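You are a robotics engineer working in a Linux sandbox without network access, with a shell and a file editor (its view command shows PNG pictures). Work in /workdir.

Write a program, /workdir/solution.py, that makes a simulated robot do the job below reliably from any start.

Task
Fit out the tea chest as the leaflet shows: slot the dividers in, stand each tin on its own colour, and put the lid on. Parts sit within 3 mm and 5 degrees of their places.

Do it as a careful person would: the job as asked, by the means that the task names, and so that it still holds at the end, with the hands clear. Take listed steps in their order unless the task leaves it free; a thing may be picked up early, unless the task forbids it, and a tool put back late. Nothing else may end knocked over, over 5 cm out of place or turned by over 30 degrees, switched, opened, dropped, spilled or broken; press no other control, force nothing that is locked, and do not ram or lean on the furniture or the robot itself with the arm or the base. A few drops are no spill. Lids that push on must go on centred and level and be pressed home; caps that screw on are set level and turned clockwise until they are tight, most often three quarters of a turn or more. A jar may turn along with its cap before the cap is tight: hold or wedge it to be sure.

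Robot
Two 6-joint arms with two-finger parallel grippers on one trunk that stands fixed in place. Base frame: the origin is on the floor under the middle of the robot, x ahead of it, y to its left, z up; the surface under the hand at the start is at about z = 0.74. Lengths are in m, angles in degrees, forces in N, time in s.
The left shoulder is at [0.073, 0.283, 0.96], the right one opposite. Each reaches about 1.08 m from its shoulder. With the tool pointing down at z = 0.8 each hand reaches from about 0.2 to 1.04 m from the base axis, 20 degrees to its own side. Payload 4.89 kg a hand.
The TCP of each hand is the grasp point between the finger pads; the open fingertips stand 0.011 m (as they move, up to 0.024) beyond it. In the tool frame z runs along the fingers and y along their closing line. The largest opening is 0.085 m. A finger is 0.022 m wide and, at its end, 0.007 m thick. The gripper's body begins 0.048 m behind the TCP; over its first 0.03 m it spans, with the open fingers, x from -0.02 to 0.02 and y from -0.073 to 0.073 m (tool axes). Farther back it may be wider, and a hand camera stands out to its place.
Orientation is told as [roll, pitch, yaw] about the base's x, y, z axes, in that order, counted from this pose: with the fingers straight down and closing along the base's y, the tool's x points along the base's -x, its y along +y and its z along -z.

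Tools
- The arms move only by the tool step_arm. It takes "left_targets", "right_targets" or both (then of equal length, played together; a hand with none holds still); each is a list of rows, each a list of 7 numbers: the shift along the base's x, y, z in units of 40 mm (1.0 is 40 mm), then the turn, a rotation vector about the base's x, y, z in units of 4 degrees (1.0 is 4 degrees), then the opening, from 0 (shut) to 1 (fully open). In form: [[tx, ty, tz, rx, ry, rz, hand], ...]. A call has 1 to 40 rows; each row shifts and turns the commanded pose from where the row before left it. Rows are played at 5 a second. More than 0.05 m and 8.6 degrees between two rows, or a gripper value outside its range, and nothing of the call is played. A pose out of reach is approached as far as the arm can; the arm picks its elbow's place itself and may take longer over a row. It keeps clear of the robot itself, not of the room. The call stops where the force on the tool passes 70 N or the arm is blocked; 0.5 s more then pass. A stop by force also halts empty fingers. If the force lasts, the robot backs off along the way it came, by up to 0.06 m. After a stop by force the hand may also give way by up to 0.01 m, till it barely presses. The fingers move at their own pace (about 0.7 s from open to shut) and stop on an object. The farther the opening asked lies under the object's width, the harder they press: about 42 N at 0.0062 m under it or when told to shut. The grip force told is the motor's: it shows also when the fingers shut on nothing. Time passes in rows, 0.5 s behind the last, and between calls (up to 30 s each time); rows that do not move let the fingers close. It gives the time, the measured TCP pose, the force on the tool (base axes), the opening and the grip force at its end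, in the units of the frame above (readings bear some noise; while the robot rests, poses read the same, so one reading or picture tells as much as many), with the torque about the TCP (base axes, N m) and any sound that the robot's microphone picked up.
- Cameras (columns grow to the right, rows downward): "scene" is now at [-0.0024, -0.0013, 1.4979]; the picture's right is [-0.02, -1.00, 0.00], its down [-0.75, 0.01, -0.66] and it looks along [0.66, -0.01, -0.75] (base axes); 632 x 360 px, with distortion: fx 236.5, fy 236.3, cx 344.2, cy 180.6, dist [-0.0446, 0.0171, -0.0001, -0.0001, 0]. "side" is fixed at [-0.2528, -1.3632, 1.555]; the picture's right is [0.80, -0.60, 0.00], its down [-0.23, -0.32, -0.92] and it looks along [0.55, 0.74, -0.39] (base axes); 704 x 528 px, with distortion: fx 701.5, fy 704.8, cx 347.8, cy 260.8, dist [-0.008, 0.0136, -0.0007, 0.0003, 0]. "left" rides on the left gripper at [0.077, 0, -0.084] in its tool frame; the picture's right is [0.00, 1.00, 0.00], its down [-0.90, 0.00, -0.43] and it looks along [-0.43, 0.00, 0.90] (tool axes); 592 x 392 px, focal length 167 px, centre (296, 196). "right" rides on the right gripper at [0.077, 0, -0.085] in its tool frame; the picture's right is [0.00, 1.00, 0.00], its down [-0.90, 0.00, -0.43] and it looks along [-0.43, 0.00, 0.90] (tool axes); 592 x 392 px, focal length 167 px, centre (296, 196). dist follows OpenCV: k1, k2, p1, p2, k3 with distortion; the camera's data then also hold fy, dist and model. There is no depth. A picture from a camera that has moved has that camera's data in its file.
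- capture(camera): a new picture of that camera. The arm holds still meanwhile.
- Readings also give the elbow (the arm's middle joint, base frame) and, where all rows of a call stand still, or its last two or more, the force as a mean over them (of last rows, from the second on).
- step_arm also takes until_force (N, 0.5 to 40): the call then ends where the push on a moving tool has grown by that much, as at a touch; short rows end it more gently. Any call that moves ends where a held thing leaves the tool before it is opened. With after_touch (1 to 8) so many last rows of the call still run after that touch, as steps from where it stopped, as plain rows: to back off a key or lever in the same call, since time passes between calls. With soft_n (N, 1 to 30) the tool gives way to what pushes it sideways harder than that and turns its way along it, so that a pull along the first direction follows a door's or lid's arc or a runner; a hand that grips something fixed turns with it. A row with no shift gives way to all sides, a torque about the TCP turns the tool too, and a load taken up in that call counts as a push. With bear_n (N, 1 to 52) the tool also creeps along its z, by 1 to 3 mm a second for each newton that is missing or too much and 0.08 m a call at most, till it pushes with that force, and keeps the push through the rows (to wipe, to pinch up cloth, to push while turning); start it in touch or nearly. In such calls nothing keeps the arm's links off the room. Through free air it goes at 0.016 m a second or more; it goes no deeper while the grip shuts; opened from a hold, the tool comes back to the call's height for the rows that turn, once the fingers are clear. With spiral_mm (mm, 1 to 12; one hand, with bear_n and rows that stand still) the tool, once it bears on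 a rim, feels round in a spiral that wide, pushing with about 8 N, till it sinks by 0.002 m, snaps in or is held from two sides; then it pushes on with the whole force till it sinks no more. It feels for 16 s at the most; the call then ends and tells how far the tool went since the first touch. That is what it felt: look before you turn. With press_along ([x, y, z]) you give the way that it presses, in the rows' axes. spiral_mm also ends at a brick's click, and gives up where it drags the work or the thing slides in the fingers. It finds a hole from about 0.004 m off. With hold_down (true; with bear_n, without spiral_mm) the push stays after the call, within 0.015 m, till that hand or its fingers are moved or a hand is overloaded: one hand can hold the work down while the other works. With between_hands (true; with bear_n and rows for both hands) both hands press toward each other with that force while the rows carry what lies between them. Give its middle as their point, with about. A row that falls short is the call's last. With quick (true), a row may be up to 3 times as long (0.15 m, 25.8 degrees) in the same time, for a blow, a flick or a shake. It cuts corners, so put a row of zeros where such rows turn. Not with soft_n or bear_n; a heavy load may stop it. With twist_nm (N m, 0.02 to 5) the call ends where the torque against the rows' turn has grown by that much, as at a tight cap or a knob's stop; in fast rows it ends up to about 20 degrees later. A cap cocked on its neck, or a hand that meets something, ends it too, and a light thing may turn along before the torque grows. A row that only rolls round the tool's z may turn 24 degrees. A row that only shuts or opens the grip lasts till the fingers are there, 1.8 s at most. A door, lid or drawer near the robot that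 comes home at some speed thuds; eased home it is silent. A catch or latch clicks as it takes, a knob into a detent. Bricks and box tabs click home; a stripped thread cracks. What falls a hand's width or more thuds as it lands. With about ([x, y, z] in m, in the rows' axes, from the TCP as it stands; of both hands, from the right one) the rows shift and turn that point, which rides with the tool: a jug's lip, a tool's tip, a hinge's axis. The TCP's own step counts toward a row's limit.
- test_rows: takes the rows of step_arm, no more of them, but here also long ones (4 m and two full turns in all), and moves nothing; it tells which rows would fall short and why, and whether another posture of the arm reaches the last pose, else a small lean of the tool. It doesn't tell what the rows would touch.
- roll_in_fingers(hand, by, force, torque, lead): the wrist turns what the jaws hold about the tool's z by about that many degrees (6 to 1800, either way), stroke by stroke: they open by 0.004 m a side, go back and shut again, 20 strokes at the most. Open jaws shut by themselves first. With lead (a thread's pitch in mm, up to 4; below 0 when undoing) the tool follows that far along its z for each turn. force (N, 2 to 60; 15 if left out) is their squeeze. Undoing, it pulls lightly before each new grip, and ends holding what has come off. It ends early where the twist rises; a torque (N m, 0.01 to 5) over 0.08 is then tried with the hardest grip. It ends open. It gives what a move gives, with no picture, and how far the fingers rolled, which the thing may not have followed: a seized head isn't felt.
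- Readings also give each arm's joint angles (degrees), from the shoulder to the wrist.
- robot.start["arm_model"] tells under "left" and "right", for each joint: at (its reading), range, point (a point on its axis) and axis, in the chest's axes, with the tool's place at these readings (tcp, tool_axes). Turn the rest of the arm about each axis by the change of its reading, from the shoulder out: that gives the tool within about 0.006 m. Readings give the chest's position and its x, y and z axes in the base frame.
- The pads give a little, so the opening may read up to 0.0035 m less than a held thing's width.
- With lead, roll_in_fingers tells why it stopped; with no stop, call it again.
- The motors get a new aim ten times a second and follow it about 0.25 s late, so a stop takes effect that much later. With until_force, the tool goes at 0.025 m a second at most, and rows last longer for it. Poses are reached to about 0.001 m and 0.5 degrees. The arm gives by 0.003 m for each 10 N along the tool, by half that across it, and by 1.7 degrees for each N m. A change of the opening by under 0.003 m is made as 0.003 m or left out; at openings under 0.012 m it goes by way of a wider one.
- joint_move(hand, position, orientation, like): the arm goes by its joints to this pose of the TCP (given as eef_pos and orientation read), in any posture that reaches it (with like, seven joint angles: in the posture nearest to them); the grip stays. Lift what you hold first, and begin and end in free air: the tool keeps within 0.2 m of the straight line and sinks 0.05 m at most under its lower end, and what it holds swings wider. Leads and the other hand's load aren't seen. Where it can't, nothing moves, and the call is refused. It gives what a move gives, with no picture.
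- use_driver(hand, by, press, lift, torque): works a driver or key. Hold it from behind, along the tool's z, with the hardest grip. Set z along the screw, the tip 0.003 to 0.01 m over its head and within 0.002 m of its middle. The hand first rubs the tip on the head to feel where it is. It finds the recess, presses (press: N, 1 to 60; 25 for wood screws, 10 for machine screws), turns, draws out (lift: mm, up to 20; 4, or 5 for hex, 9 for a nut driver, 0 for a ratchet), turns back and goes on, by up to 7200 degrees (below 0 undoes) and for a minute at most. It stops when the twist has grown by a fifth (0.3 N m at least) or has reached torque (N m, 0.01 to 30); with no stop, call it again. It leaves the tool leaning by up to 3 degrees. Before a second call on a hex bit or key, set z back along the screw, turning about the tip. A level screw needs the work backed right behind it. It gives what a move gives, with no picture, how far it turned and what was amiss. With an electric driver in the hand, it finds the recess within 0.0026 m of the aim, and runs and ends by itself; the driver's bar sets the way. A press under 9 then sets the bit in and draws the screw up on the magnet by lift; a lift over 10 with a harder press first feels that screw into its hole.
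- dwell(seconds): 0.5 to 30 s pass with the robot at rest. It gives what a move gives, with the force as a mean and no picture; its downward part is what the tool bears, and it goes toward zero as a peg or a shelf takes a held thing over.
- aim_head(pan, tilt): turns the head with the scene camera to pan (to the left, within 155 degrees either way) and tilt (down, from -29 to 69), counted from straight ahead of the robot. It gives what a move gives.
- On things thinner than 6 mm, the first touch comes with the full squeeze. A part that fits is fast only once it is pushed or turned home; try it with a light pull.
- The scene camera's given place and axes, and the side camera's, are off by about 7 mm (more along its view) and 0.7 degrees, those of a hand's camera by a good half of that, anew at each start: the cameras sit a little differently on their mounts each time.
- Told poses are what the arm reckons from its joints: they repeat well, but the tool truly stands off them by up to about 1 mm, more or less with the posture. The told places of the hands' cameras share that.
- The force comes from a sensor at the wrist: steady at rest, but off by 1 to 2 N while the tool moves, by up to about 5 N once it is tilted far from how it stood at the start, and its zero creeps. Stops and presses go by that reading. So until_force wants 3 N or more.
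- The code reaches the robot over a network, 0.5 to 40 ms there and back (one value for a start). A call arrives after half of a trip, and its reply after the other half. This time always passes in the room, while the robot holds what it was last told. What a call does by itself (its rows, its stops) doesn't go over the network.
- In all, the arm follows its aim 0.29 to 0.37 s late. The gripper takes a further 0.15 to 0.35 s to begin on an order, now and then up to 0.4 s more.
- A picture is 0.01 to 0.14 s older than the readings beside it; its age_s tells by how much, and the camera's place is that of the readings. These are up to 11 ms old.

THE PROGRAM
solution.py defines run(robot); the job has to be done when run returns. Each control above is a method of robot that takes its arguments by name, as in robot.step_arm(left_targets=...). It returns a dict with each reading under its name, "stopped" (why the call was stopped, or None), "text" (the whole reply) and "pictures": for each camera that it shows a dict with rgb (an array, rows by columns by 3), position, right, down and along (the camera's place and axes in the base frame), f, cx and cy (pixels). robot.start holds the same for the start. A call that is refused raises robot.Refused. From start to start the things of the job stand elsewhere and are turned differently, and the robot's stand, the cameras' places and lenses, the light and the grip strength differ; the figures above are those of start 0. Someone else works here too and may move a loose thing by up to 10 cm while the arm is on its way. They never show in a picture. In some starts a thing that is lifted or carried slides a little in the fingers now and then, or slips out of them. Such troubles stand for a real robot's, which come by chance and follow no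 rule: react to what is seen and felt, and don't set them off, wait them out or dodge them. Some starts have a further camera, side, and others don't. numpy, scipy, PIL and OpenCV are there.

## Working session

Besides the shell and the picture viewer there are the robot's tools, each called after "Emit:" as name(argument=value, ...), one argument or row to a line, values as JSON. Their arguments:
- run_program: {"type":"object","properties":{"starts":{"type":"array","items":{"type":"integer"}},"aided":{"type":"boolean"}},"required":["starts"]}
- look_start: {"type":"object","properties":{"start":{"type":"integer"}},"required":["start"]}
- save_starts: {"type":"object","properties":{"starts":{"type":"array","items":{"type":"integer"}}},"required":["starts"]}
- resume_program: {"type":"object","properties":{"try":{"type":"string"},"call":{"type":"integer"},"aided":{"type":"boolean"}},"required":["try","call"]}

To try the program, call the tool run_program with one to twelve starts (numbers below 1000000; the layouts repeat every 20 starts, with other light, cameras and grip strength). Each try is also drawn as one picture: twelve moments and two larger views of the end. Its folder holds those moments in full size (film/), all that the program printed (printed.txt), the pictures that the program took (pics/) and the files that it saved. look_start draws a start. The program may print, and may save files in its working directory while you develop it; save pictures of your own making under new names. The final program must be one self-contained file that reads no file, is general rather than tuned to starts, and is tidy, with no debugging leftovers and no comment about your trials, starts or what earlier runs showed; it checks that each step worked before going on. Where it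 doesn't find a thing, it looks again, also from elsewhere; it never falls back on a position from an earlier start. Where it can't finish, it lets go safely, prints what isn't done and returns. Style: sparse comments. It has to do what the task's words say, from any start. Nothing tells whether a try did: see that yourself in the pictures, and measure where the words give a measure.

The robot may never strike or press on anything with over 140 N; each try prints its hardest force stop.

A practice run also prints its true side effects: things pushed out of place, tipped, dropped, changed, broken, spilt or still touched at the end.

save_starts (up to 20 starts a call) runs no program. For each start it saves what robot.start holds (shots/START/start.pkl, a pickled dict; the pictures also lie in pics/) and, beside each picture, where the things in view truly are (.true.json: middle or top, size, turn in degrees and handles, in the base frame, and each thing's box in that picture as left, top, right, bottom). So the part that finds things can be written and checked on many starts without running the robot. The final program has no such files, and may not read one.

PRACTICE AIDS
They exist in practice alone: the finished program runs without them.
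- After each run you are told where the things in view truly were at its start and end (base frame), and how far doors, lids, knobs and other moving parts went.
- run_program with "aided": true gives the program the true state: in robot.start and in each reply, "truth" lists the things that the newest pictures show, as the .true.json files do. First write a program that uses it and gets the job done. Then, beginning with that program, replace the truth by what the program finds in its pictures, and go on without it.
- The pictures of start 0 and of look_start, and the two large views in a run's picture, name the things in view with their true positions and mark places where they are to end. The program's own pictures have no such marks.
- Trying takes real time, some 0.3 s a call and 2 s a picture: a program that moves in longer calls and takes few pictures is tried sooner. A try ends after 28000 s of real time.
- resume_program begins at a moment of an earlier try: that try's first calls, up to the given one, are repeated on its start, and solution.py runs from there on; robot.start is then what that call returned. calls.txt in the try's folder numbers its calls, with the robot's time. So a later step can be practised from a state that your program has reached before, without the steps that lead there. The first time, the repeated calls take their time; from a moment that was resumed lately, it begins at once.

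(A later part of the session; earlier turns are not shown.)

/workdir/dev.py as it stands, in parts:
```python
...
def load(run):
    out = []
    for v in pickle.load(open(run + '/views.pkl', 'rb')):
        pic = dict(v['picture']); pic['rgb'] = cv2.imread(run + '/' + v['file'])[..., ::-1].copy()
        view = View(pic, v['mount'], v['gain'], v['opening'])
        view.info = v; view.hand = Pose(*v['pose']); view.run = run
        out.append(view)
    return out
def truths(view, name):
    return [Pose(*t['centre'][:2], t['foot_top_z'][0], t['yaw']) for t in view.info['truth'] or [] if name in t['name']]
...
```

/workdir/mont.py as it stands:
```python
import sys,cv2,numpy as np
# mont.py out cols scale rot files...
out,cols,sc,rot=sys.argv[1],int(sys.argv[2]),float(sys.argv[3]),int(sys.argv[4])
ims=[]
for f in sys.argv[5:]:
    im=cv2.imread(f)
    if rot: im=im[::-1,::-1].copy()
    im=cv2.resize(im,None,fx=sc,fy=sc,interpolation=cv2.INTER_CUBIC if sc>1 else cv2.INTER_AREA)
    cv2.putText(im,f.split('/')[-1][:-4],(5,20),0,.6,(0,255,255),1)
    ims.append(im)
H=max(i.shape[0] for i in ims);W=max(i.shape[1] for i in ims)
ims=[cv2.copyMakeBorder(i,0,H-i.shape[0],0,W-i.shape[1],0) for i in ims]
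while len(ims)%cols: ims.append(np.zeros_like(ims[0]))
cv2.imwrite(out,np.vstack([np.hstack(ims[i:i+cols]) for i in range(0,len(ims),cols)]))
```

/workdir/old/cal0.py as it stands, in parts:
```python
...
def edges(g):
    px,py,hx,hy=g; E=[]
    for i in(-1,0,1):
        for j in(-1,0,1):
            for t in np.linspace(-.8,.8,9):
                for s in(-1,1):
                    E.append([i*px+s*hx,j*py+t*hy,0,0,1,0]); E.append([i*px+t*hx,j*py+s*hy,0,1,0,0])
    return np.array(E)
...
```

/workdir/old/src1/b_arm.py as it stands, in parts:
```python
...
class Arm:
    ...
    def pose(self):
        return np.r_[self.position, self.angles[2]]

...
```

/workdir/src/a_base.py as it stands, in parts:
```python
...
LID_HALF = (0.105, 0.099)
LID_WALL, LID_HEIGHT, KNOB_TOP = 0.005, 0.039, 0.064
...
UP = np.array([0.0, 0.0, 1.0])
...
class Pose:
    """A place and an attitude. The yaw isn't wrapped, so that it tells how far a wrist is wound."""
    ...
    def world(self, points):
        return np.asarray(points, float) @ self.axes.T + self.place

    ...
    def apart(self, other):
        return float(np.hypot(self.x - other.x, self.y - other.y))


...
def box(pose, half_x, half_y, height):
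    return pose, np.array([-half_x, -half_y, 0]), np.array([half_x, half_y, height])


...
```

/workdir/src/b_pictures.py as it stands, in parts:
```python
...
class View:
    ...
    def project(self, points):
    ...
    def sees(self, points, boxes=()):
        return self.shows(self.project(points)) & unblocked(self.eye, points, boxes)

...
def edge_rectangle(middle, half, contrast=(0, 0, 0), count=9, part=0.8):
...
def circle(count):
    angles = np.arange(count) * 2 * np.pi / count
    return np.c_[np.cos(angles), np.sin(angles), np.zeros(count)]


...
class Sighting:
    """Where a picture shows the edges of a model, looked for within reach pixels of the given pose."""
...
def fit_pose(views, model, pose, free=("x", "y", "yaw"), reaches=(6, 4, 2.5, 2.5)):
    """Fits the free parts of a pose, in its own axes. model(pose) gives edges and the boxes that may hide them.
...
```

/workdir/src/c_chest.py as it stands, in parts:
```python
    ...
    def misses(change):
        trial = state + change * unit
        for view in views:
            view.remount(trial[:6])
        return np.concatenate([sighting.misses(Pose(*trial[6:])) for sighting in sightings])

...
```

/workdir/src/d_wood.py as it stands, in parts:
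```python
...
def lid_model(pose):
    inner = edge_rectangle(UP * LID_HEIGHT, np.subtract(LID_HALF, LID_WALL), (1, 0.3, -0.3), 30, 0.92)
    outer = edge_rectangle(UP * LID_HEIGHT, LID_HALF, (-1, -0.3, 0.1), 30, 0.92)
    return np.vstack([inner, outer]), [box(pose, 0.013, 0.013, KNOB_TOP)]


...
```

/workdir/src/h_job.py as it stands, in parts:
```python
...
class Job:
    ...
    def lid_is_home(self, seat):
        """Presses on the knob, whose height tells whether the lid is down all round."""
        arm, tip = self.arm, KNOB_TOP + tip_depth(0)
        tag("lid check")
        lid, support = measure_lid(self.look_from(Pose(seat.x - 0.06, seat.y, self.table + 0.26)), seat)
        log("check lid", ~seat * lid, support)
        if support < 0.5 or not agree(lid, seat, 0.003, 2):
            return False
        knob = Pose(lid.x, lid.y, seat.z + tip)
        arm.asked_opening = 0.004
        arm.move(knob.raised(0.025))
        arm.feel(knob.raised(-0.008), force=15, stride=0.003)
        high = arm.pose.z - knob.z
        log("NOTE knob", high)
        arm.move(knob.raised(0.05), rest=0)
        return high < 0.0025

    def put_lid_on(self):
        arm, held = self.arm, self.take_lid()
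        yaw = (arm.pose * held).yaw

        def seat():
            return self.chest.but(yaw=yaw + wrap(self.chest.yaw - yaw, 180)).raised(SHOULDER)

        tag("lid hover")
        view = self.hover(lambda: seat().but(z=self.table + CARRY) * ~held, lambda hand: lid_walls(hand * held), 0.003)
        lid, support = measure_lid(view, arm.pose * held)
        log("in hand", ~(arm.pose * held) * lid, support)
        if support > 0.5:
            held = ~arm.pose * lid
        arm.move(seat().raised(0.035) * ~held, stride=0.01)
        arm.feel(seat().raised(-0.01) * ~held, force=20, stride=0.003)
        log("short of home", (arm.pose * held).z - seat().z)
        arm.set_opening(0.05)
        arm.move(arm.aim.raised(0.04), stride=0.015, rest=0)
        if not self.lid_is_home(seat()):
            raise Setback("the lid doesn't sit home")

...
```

```bash
cd /workdir && grep -n -A100 "^\[41[0-9] " runs/016_start24/log.txt | grep -v "HELD" | cut -c1-170 | sed -n 1,60p; ls runs/016_start24/w4*
```

```text
737:[413 800s] lid <566.9 -380.9 744.7 | -82.2 0.0 0.0> 0.8645
738-   414 r 2r [0.5665, -0.3812, 0.8381] [-0.2, -0.1, 5.5] w 0.05 0.1 F [-0.2, -0.4, 0.5] [0.04, -0.01, -0.02] ERR -0.4 -0.3 0.4 0.1 -0.1 -0.2
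739-   415 r 7r [0.5666, -0.3809, 0.8117] [-0.2, -0.1, 5.5] w 0.05 0.0 F [-0.2, -0.6, 0.8] [0.08, -0.02, -0.01] ERR -0.3 -0.0 -0.0 0.1 -0.1 -0.2
740-   416 r 3r [0.5666, -0.381, 0.8118] [-0.2, -0.1, 5.5] w 0.0256 21.8 F [0.2, -1.0, 0.8] [0.14, 0.06, -0.14] ERR -0.3 -0.1 0.1 0.1 -0.1 -0.2
742-   417 r 3r [0.5665, -0.3806, 0.832] [-0.2, -0.1, 5.5] w 0.0256 21.6 F [0.2, -0.1, -2.2] [0.0, 0.03, -0.03] ERR -0.4 0.3 0.3 0.1 -0.1 -0.2
743-      TRUTH glazed lid ([0.566, -0.381, 0.796], -82.0, 0)
745-   418 r 21r [0.5408, 0.0005, 0.8927] [-0.5, -0.1, -5.2] w 0.0256 21.7 F [-0.1, -0.7, -2.1] [0.09, -0.01, -0.02] ERR -0.7 0.1 0.6 0.1 -0.0 -0.3
746-      TRUTH glazed lid ([0.541, -0.001, 0.854], -88.0, 1)
748:[419 811s] chest <541.6 0.5 740.1 | 87.1 0.0 0.0> 0.8083
749:[419 811s] in hand <-2.2 -0.1 -0.4 | 4.4 0.0 0.0> 0.5
750-   420 r 4r [0.5413, 0.0003, 0.8764] [-0.5, -0.1, -5.2] w 0.0256 22.1 F [0.0, -0.7, -1.6] [0.07, 0.0, -0.01] ERR -0.2 -0.1 0.3 0.1 -0.0 -0.3
751-      TRUTH glazed lid ([0.541, -0.001, 0.837], -88.0, 1)
753-   421 r 16r [0.5424, 0.0002, 0.8466] [-0.2, -0.3, -5.4] w 0.0256 21.7 F [0.0, -0.6, -1.0] [0.14, -0.01, 0.0] stopped in row 16 (right hand): TOUCH ERR 0.9 -0.2 0.1 -
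754-      TRUTH glazed lid ([0.541, 0.0, 0.815], -88.0, 0)
756-[421 816s] short of home 0.0055
757-   422 r 3r [0.5414, 0.0003, 0.8465] [-0.2, -0.3, -5.4] w 0.0496 0.0 F [-0.3, -0.2, 0.6] [0.01, -0.04, 0.0] ERR -0.1 -0.1 -0.0 -0.1 -0.2 0.0
758-   423 r 3r [0.5412, 0.0001, 0.8865] [-0.2, -0.3, -5.4] w 0.0496 0.1 F [-0.3, -0.7, 0.2] [0.08, -0.05, -0.03] ERR -0.3 -0.3 -0.0 -0.1 -0.2 0.0
759-   424 r 4r [0.5583, 0.0005, 0.9162] [-0.2, -0.4, 0.2] w 0.0496 0.1 F [-0.2, -0.4, 0.1] [0.04, -0.04, -0.01] ERR -0.5 0.0 0.1 0.2 -0.4 -0.2
760-[425 821s] check lid <-0.2 -0.4 9.9 | 4.8 0.0 0.0> 0.7257
761-[425 821s] SETBACK the lid doesn't sit home
762-   426 r 1r [0.5583, 0.0005, 0.9162] [-0.2, -0.4, 0.2] w 0.0496 0.1 F [-0.2, -0.5, 0.4] [0.06, -0.02, -0.02] ERR -0.4 0.0 0.1 0.2 -0.3 -0.2
763-   427 r 11r [0.6073, -0.2502, 0.9358] [-0.3, 0.1, 0.2] w 0.0853 0.0 F [0.3, -0.2, 0.6] [0.0, 0.05, 0.0] ERR 0.3 -0.7 -0.3 0.2 0.1 -0.3
764-[428 825s] lid <763.8 -18.8 744.1 | -179.4 0.0 0.0> 0.1903 0.45
765-[428 825s] lid <542.1 0.8 782.7 | -88.1 0.0 0.0> 0.4462 0.8154
766-   429 r 11r [0.5424, 0.0004, 0.8843] [-0.4, 0.0, 2.3] w 0.0504 0.0 F [0.1, -0.4, 0.8] [0.07, 0.01, -0.02] ERR 0.3 -0.4 -0.4 -0.1 0.0 -0.4
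767-[430 831s] lid <541.0 0.8 783.9 | -88.1 0.0 0.0> 0.7051
768-   431 r 2r [0.5416, 0.0006, 0.8774] [-0.4, 0.0, 2.3] w 0.0504 0.2 F [0.0, -0.5, 0.7] [0.05, 0.01, -0.02] ERR 0.6 -0.2 0.5 -0.1 0.0 -0.4
769-   432 r 7r [0.5411, 0.0006, 0.8507] [0.1, 0.0, 2.3] w 0.0504 0.1 F [-0.1, -0.9, 0.8] [0.12, 0.0, -0.02] ERR 0.1 -0.2 -0.2 -0.1 0.0 0.1
770-   433 r 3r [0.541, 0.0005, 0.8507] [0.1, 0.0, 2.3] w 0.026 21.9 F [0.1, -0.7, 0.8] [0.17, 0.02, -0.06] ERR -0.0 -0.3 -0.2 -0.1 0.0 0.1
772-   434 r 3r [0.5418, -0.0001, 0.8708] [0.1, 0.0, 2.3] w 0.026 21.7 F [-0.2, -0.6, -1.9] [0.08, -0.03, -0.03] ERR 0.8 -0.9 -0.1 -0.1 0.0 0.1
773-      TRUTH glazed lid ([0.541, -0.001, 0.835], -88.0, 0)
775-   435 r 3r [0.5416, -0.0003, 0.8924] [0.1, -0.1, -2.4] w 0.0 16.9 F [-0.2, 0.0, 0.0] [-0.01, 0.0, -0.01] stopped in row 3 (right hand): the held thing left the tool;
776-      TRUTH glazed lid ([0.542, -0.001, 0.806], -93.0, 0)
777-[435 838s] SETBACK a part slipped out of the right hand
778-   436 r 3r [0.5416, -0.0003, 0.8923] [0.1, -0.1, -2.4] w 0.0101 0.1 F [-0.2, -0.6, 0.0] [0.06, -0.01, -0.01] ERR 0.0 0.0 -0.1 0.0 0.0 0.0
779-   437 r 1r [0.5416, -0.0003, 0.8923] [0.1, -0.1, -2.4] w 0.0101 0.1 F [0.0, -0.3, 0.1] [0.04, 0.01, -0.01] ERR 0.0 0.0 -0.1 0.0 0.0 0.0
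780-   438 r 4r [0.5419, -0.0002, 0.9402] [0.2, -0.3, -2.4] w 0.0848 0.1 F [0.2, -0.8, 0.2] [0.07, 0.03, -0.04] ERR 0.3 0.1 0.1 0.0 -0.2 0.1
781-   440 r 11r [0.607, -0.2497, 0.9368] [0.2, 0.2, 0.1] w 0.0848 0.1 F [-0.1, -0.2, 0.2] [0.01, -0.01, -0.01] ERR 0.0 -0.2 0.7 0.1 0.2 0.2
782-[441 846s] lid <755.0 -20.9 744.1 | -2.4 0.0 0.0> 0.2149 0.5094
783-[441 846s] lid <533.0 -11.8 782.7 | -2.6 0.0 0.0> 0.392 0.7111
784-   442 r 11r [0.5341, -0.0119, 0.8851] [-0.2, 0.1, -44.6] w 0.05 0.0 F [0.1, -0.9, 0.7] [0.11, -0.01, -0.01] ERR 1.1 -0.1 0.4 0.2 0.1 -0.2
785-   443 r 3r [0.5329, -0.0117, 0.8851] [-0.2, 0.1, -44.6] w 0.05 0.1 F [0.0, -0.9, 0.8] [0.13, -0.02, -0.02] ERR -0.1 0.1 0.4 0.2 0.1 -0.2
786-[444 852s] lid <539.6 -9.9 770.5 | -2.9 0.0 0.0> 0.4444
787-[444 852s] SETBACK the lid has been moved
788-   445 r 1r [0.5329, -0.0117, 0.8851] [-0.2, 0.1, -44.6] w 0.05 0.1 F [-0.2, -0.9, 0.7] [0.12, -0.04, -0.02] ERR -0.1 0.1 0.4 0.2 0.1 -0.2
789-   446 r 11r [0.6072, -0.2497, 0.9366] [0.2, 0.2, -0.2] w 0.0848 0.0 F [-0.3, -0.1, 0.7] [0.0, -0.04, -0.02] ERR 0.2 -0.2 0.5 -0.2 0.2 0.2
790-[447 857s] lid <754.9 -19.6 744.1 | -2.5 0.0 0.0> 0.2089 0.4673
791-[447 857s] lid <533.0 -11.4 782.7 | -2.6 0.0 0.0> 0.3844 0.7259
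792-   448 r 11r [0.533, -0.0112, 0.8852] [-0.2, 0.0, -44.6] w 0.05 0.0 F [0.1, -0.6, 0.5] [0.09, 0.01, -0.01] ERR 0.0 0.2 0.5 0.2 0.0 -0.2
793-[449 862s] lid <539.7 -9.9 770.6 | -2.8 0.0 0.0> 0.4235
794-[449 862s] SETBACK the lid has been moved
795-   450 r 1r [0.533, -0.0112, 0.8852] [-0.2, 0.0, -44.6] w 0.05 0.0 F [0.3, -0.2, 0.8] [0.03, 0.04, -0.02] ERR 0.0 0.2 0.4 0.2 0.0 -0.2
796-   451 r 11r [0.6065, -0.2494, 0.9363] [0.2, 0.1, -0.2] w 0.0848 0.1 F [-0.1, -0.1, 0.5] [-0.01, 0.01, -0.03] ERR -0.5 0.1 0.2 -0.2 0.1 0.2
797-[452 866s] lid <755.1 -20.8 744.1 | -2.2 0.0 0.0> 0.2163 0.4766
798-[452 866s] lid <532.9 -11.6 782.7 | -2.6 0.0 0.0> 0.3964 0.7333
799-   453 r 11r [0.5329, -0.0122, 0.885] [0.0, 0.2, -44.5] w 0.05 0.0 F [0.1, -0.7, 0.3] [0.1, -0.01, -0.02] ERR 0.0 -0.6 0.3 0.3 0.2 0.0
800-[454 872s] lid <539.6 -9.9 770.4 | -2.8 0.0 0.0> 0.4211
801-[454 872s] SETBACK the lid has been moved
802-   455 r 1r [0.5329, -0.0123, 0.8851] [0.0, 0.2, -44.5] w 0.05 0.0 F [0.0, -0.7, 0.4] [0.09, -0.01, -0.02] ERR 0.0 -0.6 0.4 0.3 0.2 0.0
803-   456 r 1r [0.5329, -0.0123, 0.8851] [0.0, 0.3, -44.5] w 0.05 0.1 F [0.4, -0.4, 0.4] [0.05, 0.06, -0.03] ERR 0.0 -0.6 0.4 0.3 0.3 0.0
runs/016_start24/w401_l.png
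runs/016_start24/w403_l.png
runs/016_start24/w407_r.png
runs/016_start24/w409_r.png
runs/016_start24/w413_r.png
runs/016_start24/w419_r.png
runs/016_start24/w425_r.png
runs/016_start24/w428_r.png
runs/016_start24/w430_r.png
runs/016_start24/w439_r.png
runs/016_start24/w441_r.png
runs/016_start24/w444_r.png
runs/016_start24/w447_r.png
runs/016_start24/w449_r.png
runs/016_start24/w452_r.png
runs/016_start24/w454_r.png
```

```bash
cd /workdir && cat > ov.py <<'E'
from dev import *
def overlay(v,edges,pose,boxes=(),reach=2.5,S=2,gain=1.3):
    im=cv2.resize(np.clip(v.rgb*gain,0,255).astype(np.uint8),None,fx=S,fy=S,interpolation=cv2.INTER_CUBIC)[...,::-1].copy()
    e=edges[v.sees(pose.world(edges[:,:3]),boxes)]
    for p in v.project(pose.world(e[:,:3])): cv2.circle(im,tuple(np.round((p+.5)*S-.5).astype(int)),1,(0,0,255),-1)
    s=Sighting(v,edges,pose,reach,boxes)
    if s.expected and len(s.edges):
      ok=np.abs(s.misses(pose))<.8
      for p in v.project(pose.world(s.edges[ok,:3])): cv2.circle(im,tuple(np.round((p+.5)*S-.5).astype(int)),1,(0,255,0),-1)
    return im
def grid(ims,cols):
    while len(ims)%cols: ims.append(0*ims[0])
    return np.vstack([np.hstack(ims[i:i+cols]) for i in range(0,len(ims),cols)])
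E
python3 - <<'E'
from ov import *
vs={v.info['n']:v for v in load('runs/016_start24')}
ims=[]
for n in (419,425,441,444):
    v=vs[n]; t=truths(v,'glazed lid')[0]
    p,s=fit_pose([v],lid_model,t,('x','y','z','yaw')); print(n,t,p,s)
    e,b=lid_model(p); ims.append(overlay(v,e,p,b)[40:640,180:1100])
cv2.imwrite('v/a.png',grid(ims,2))
E
```

```text
419 <541.0 -1.0 821.0 | -88.0 0.0 0.0> <540.7 -0.4 822.8 | -88.6 0.0 0.0> 0.6194029850746269
425 <541.0 0.0 783.0 | -88.0 0.0 0.0> <541.4 0.7 784.0 | -88.1 0.0 0.0> 0.7314285714285714
441 <542.0 -1.0 774.0 | -93.0 0.0 0.0> <543.1 -0.5 774.6 | -92.5 0.0 0.0> 0.8278145695364238
444 <542.0 -1.0 774.0 | -93.0 0.0 0.0> <542.1 -0.0 774.7 | -92.6 0.0 0.0> 0.7588235294117647
```

View /workdir/v/a.png

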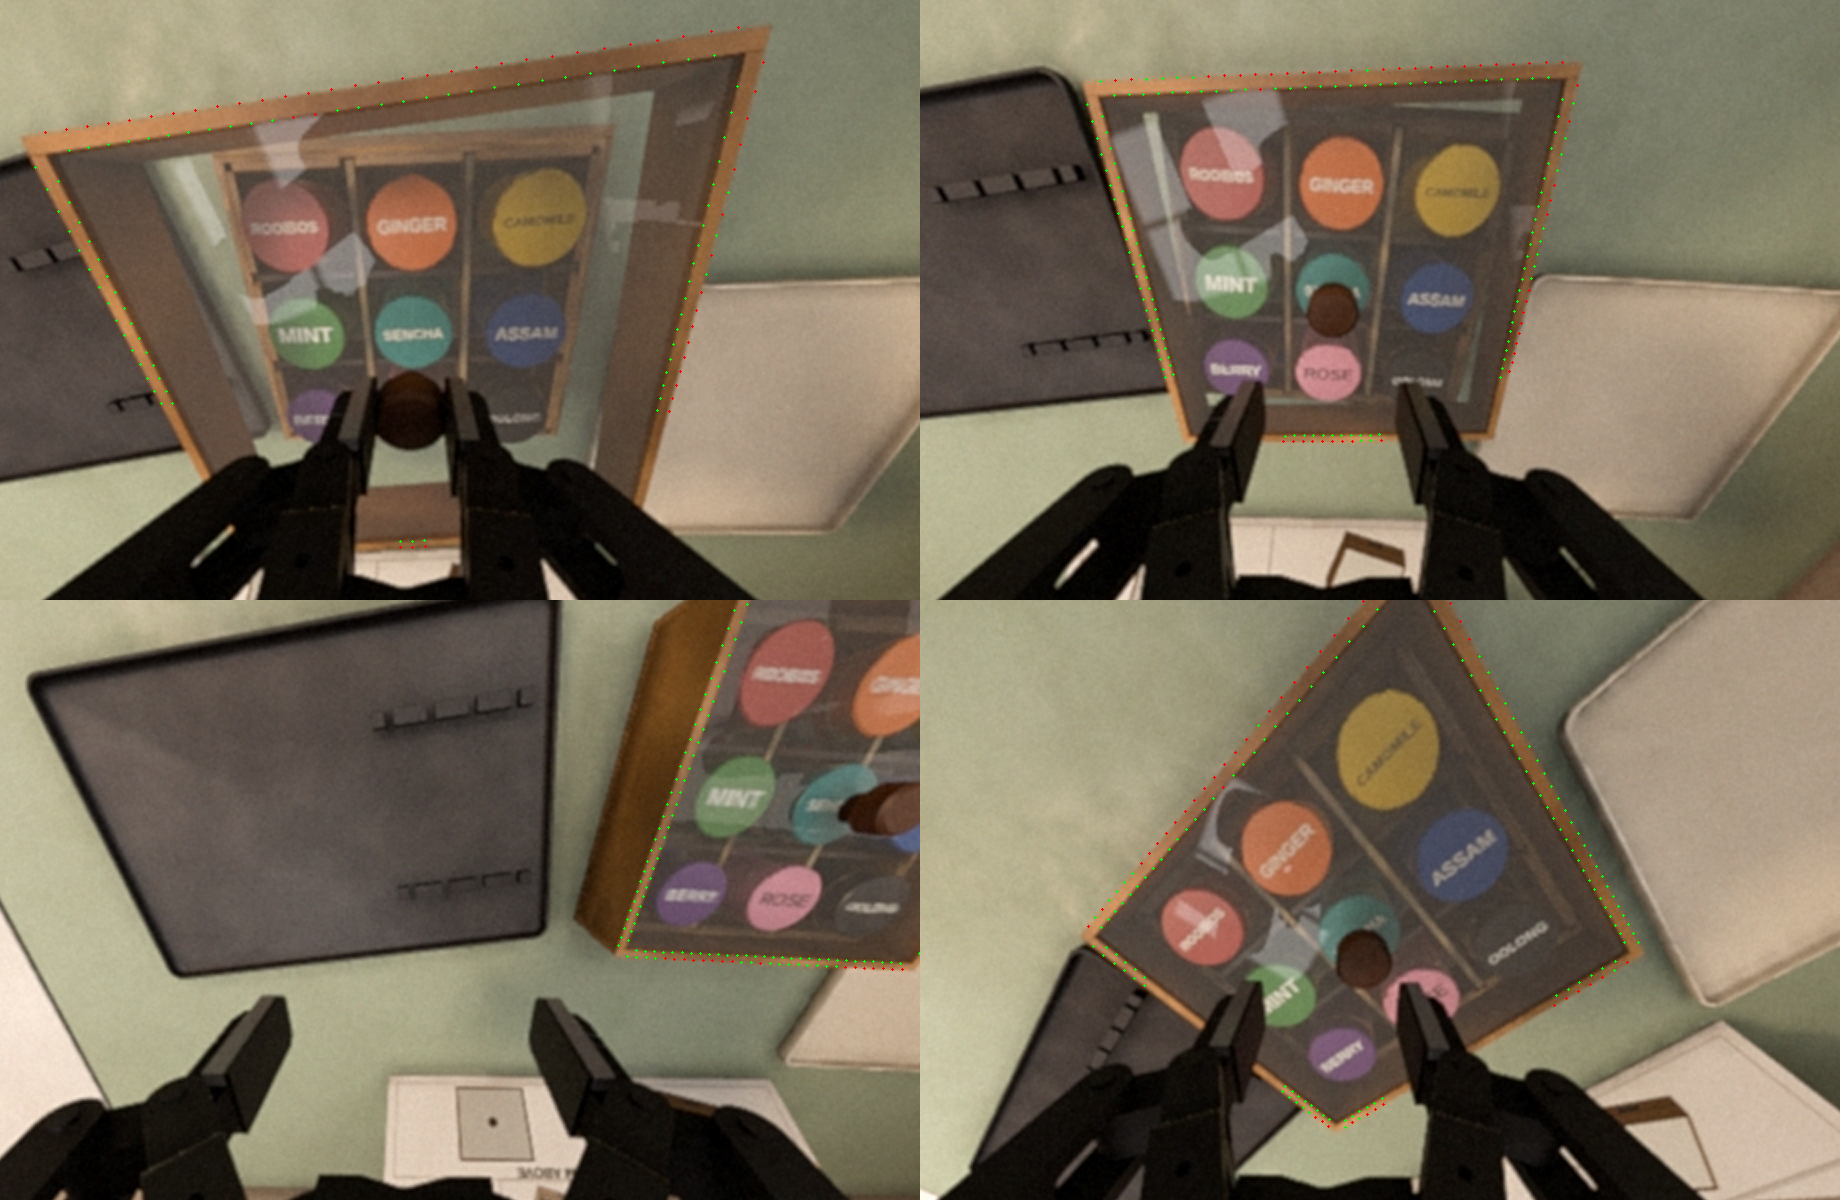

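```bash
cd /workdir && cat > t20.py <<'E'
from dev import *
from multiprocessing import Pool
def mk(ci,co):
  e=np.vstack([edge_rectangle(UP * LID_HEIGHT, np.subtract(LID_HALF, LID_WALL), ci, 30, 0.92),edge_rectangle(UP * LID_HEIGHT, LID_HALF, co, 30, 0.92)])
  return lambda pose:(e,[box(pose, 0.013, 0.013, KNOB_TOP)])
M={'old':mk((1,.3,-.3),(-1,-.3,.1)),'chroma':mk((1,.3,-.3),(-.8,.3,.5)),'any':mk((1,.3,-.3),(0,0,0)),'chroma2':mk((1,.3,-.3),(-1,.5,.3))}
def one(run):
  T=[];rng=np.random.default_rng(0)
  for v in load(run):
    tg=v.info['tag']
    if tg[0] not in('lid pre','lid hover','lid check'): continue
    tt=[t for t in v.info['truth'] or [] if 'lid' in t['name']]
    if not tt or tt[0]['tilt']>1: continue
    t=truths(v,'glazed lid')[0]
    if t.apart(v.hand)>.05: continue
    ds=[Pose(*rng.uniform(-.007,.007,3),rng.uniform(-7,7)) for _ in range(3)]
    for k,m in M.items():
      p,s=fit_pose([v],m,t,('x','y','z','yaw'))
      W=[fit_pose([v],m,t*d,('x','y','z','yaw'),(16,10,6,4,2.5,2.5)) for d in ds]
      bad=[w[1] for w in W if w[0].apart(p)>.001 or abs(w[0].yaw-p.yaw)>.5]
      T.append((k,tg[0],s,p.apart(t)*1000,(p.z-t.z)*1000,len(bad),max(bad+[0]),fit_pose([v],m,t*Pose(yaw=90),('x','y','z','yaw'),(16,10,6,4,2.5,2.5))[1]))
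  return T
T=sum(Pool(2).map(one,sys.argv[1:]),[])
for k in M:
  for tg in ('lid pre','lid hover','lid check'):
    A=np.array([t[2:] for t in T if t[:2]==(k,tg)]); print(k,tg,len(A),'sup',np.percentile(A[:,0],[0,10,50]).round(2),'xy',np.percentile(A[:,1],[50,100]).round(1),'z',np.percentile(A[:,2],[0,50,100]).round(1),'bad',A[:,3].sum(),A[:,4].max().round(2),'90',A[:,5].max().round(2))
E
python3 t20.py runs/01[456]_*
```

```text
old lid pre 30 sup [0.67 0.76 0.88] xy [0.6 1.4] z [-0.5  0.6  1.3] bad 0.0 0.0 90 0.84
old lid hover 29 sup [0.54 0.58 0.63] xy [0.6 1.5] z [-0.3  1.1  2. ] bad 27.0 0.82 90 0.86
old lid check 22 sup [0.65 0.7  0.78] xy [0.6 1.1] z [0.2 0.9 1.9] bad 2.0 0.59 90 0.8
chroma lid pre 30 sup [0.89 0.99 1.  ] xy [0.6 1.4] z [-0.4  0.7  1.4] bad 0.0 0.0 90 0.86
chroma lid hover 29 sup [0.8  0.84 0.95] xy [0.6 1.4] z [-0.4  1.   2. ] bad 1.0 0.16 90 0.89
chroma lid check 22 sup [0.93 0.94 0.98] xy [0.5 1.2] z [-0.   0.7  1.7] bad 0.0 0.0 90 0.87
any lid pre 30 sup [0.89 0.97 0.99] xy [0.6 1.4] z [-0.5  0.6  1.3] bad 9.0 0.81 90 0.85
any lid hover 29 sup [0.8  0.82 0.94] xy [0.6 1.4] z [-0.5  1.   1.9] bad 13.0 0.84 90 0.95
any lid check 22 sup [0.91 0.93 0.98] xy [0.5 1.2] z [-0.1  0.6  1.5] bad 11.0 0.81 90 0.85
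chroma2 lid pre 30 sup [0.89 0.98 1.  ] xy [0.6 1.4] z [-0.4  0.6  1.3] bad 0.0 0.0 90 0.86
chroma2 lid hover 29 sup [0.78 0.8  0.87] xy [0.5 1.4] z [-0.5  1.   1.9] bad 2.0 0.73 90 0.92
chroma2 lid check 22 sup [0.89 0.93 0.97] xy [0.5 1.2] z [-0.   0.7  1.7] bad 0.0 0.0 90 0.87
```

```bash
cd /workdir && ls runs/016_start27/w3*; sed -n '/^   30[4-9] /,/^\[322/p' runs/016_start27/log.txt | cut -c1-170 | head -30; python3 mont.py v/a.png 2 1.5 0 runs/016_start27/w31[1-5]*  runs/016_start27/w318* runs/016_start27/w319* 2>&1 | tail -1
```

```text
runs/016_start27/w301_l.png
runs/016_start27/w303_l.png
runs/016_start27/w311_l.png
runs/016_start27/w313_l.png
runs/016_start27/w315_l.png
runs/016_start27/w320_l.png
runs/016_start27/w322_l.png
runs/016_start27/w325_l.png
runs/016_start27/w327_l.png
runs/016_start27/w330_l.png
runs/016_start27/w332_l.png
   304 l 2r [0.6492, 0.353, 0.8298] [0.2, -0.1, -34.9] w 0.0561 0.1 F [0.8, -0.4, 0.1] [0.09, 0.08, 0.04] ERR 0.2 -0.2 -0.2 0.1 -0.1 0.2
   305 l 7r [0.6497, 0.3531, 0.8033] [0.1, -0.1, -34.9] w 0.0561 0.0 F [0.3, 0.3, -0.4] [-0.04, 0.03, 0.04] ERR 0.7 -0.1 -0.7 0.1 -0.1 0.1
   306 l 3r [0.6496, 0.353, 0.8035] [0.1, -0.1, -34.9] w 0.0432 35.7 F [0.4, 0.4, -0.3] [-0.03, 0.05, 0.04] ERR 0.6 -0.2 -0.5 0.1 -0.1 0.1
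        HELD ('berry tin', <-0.5 -0.4 -31.5 | -58.1 -0.0 -0.1>, 'tilt', 0)
   307 l 15r [0.6459, 0.319, 0.8844] [0.2, 0.0, -34.3] w 0.0158 1.5 F [0.4, -0.5, 0.3] [0.09, 0.04, 0.04] stopped in row 6 (left hand): the held thing left the tool; the 
      TRUTH berry tin ([0.684, 0.398, 0.766], -38.0, 89)
[307 587s] SETBACK a part slipped out of the left hand
   308 l 3r [0.646, 0.3188, 0.8841] [0.1, -0.1, -34.2] w 0.0257 0.1 F [0.3, -0.3, 0.1] [0.08, 0.04, 0.04] ERR 0.1 -0.2 -0.3 0.1 -0.1 -0.1
   309 l 1r [0.646, 0.3188, 0.8841] [0.1, -0.1, -34.2] w 0.0257 0.1 F [0.5, -0.3, 0.0] [0.08, 0.06, 0.04] ERR 0.1 -0.2 -0.3 0.1 -0.1 -0.1
   310 l 4r [0.6457, 0.3189, 0.9393] [0.0, 0.1, -34.2] w 0.0851 0.1 F [1.4, -0.4, -0.9] [0.07, 0.2, 0.03] ERR -0.2 -0.1 0.0 0.1 0.1 -0.2
   312 l 7r [0.6569, 0.3515, 1.0153] [0.0, -0.2, 0.0] w 0.0851 0.0 F [0.7, -0.1, -0.5] [0.02, 0.08, 0.03] ERR -0.1 0.0 0.0 0.0 -0.2 0.0
   314 l 14r [0.6673, 0.3122, 0.8628] [-0.1, 0.1, -90.1] w 0.0564 0.1 F [0.3, -1.0, 0.3] [0.17, 0.03, 0.05] ERR -0.2 0.2 -0.5 -0.1 0.1 -0.1
[315 598s] tin berry rose <675.4 394.7 742.3 | -24.0 0.0 0.0> 0.3889 0.2204
[315 598s] SETBACK the berry tin isn't where it was seen
   316 l 1r [0.6671, 0.3121, 0.8789] [-0.1, 0.2, -90.1] w 0.0564 0.0 F [1.2, -0.7, -0.3] [0.12, 0.16, 0.03] ERR -0.4 0.1 -0.4 -0.1 0.2 -0.1
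   317 l 14r [0.657, 0.3513, 1.0145] [0.2, 0.2, -0.1] w 0.0851 0.1 F [1.2, -0.5, -0.4] [0.09, 0.16, 0.02] ERR 0.0 -0.2 -0.8 -0.1 0.2 0.2
   318 l 3r [0.6571, 0.3512, 1.0145] [0.2, 0.2, -0.1] w 0.0851 0.0 F [1.1, -0.6, -0.5] [0.1, 0.16, 0.02] ERR 0.1 -0.3 -0.8 -0.1 0.2 0.2
   319 l 3r [0.6571, 0.3512, 1.0145] [0.2, 0.2, -0.1] w 0.0851 0.1 F [1.2, -0.7, -0.6] [0.13, 0.16, 0.03] ERR 0.1 -0.3 -0.8 -0.1 0.2 0.2
   321 l 14r [0.6675, 0.3115, 0.8635] [-0.3, 0.0, -89.7] w 0.0564 0.2 F [1.2, -0.5, 0.0] [0.08, 0.16, 0.04] ERR 0.0 -0.5 0.2 0.3 0.0 -0.3
[322 611s] tin berry rose <677.0 395.7 742.3 | 55.0 0.0 0.0> 0.3611 0.2875
```

```bash
cd /workdir && python3 mont.py v/a.png 2 1.5 0 runs/016_start27/w303_l.png runs/016_start27/w311_l.png runs/016_start27/w313_l.png runs/016_start27/w315_l.png
```

```text
(no output)
```

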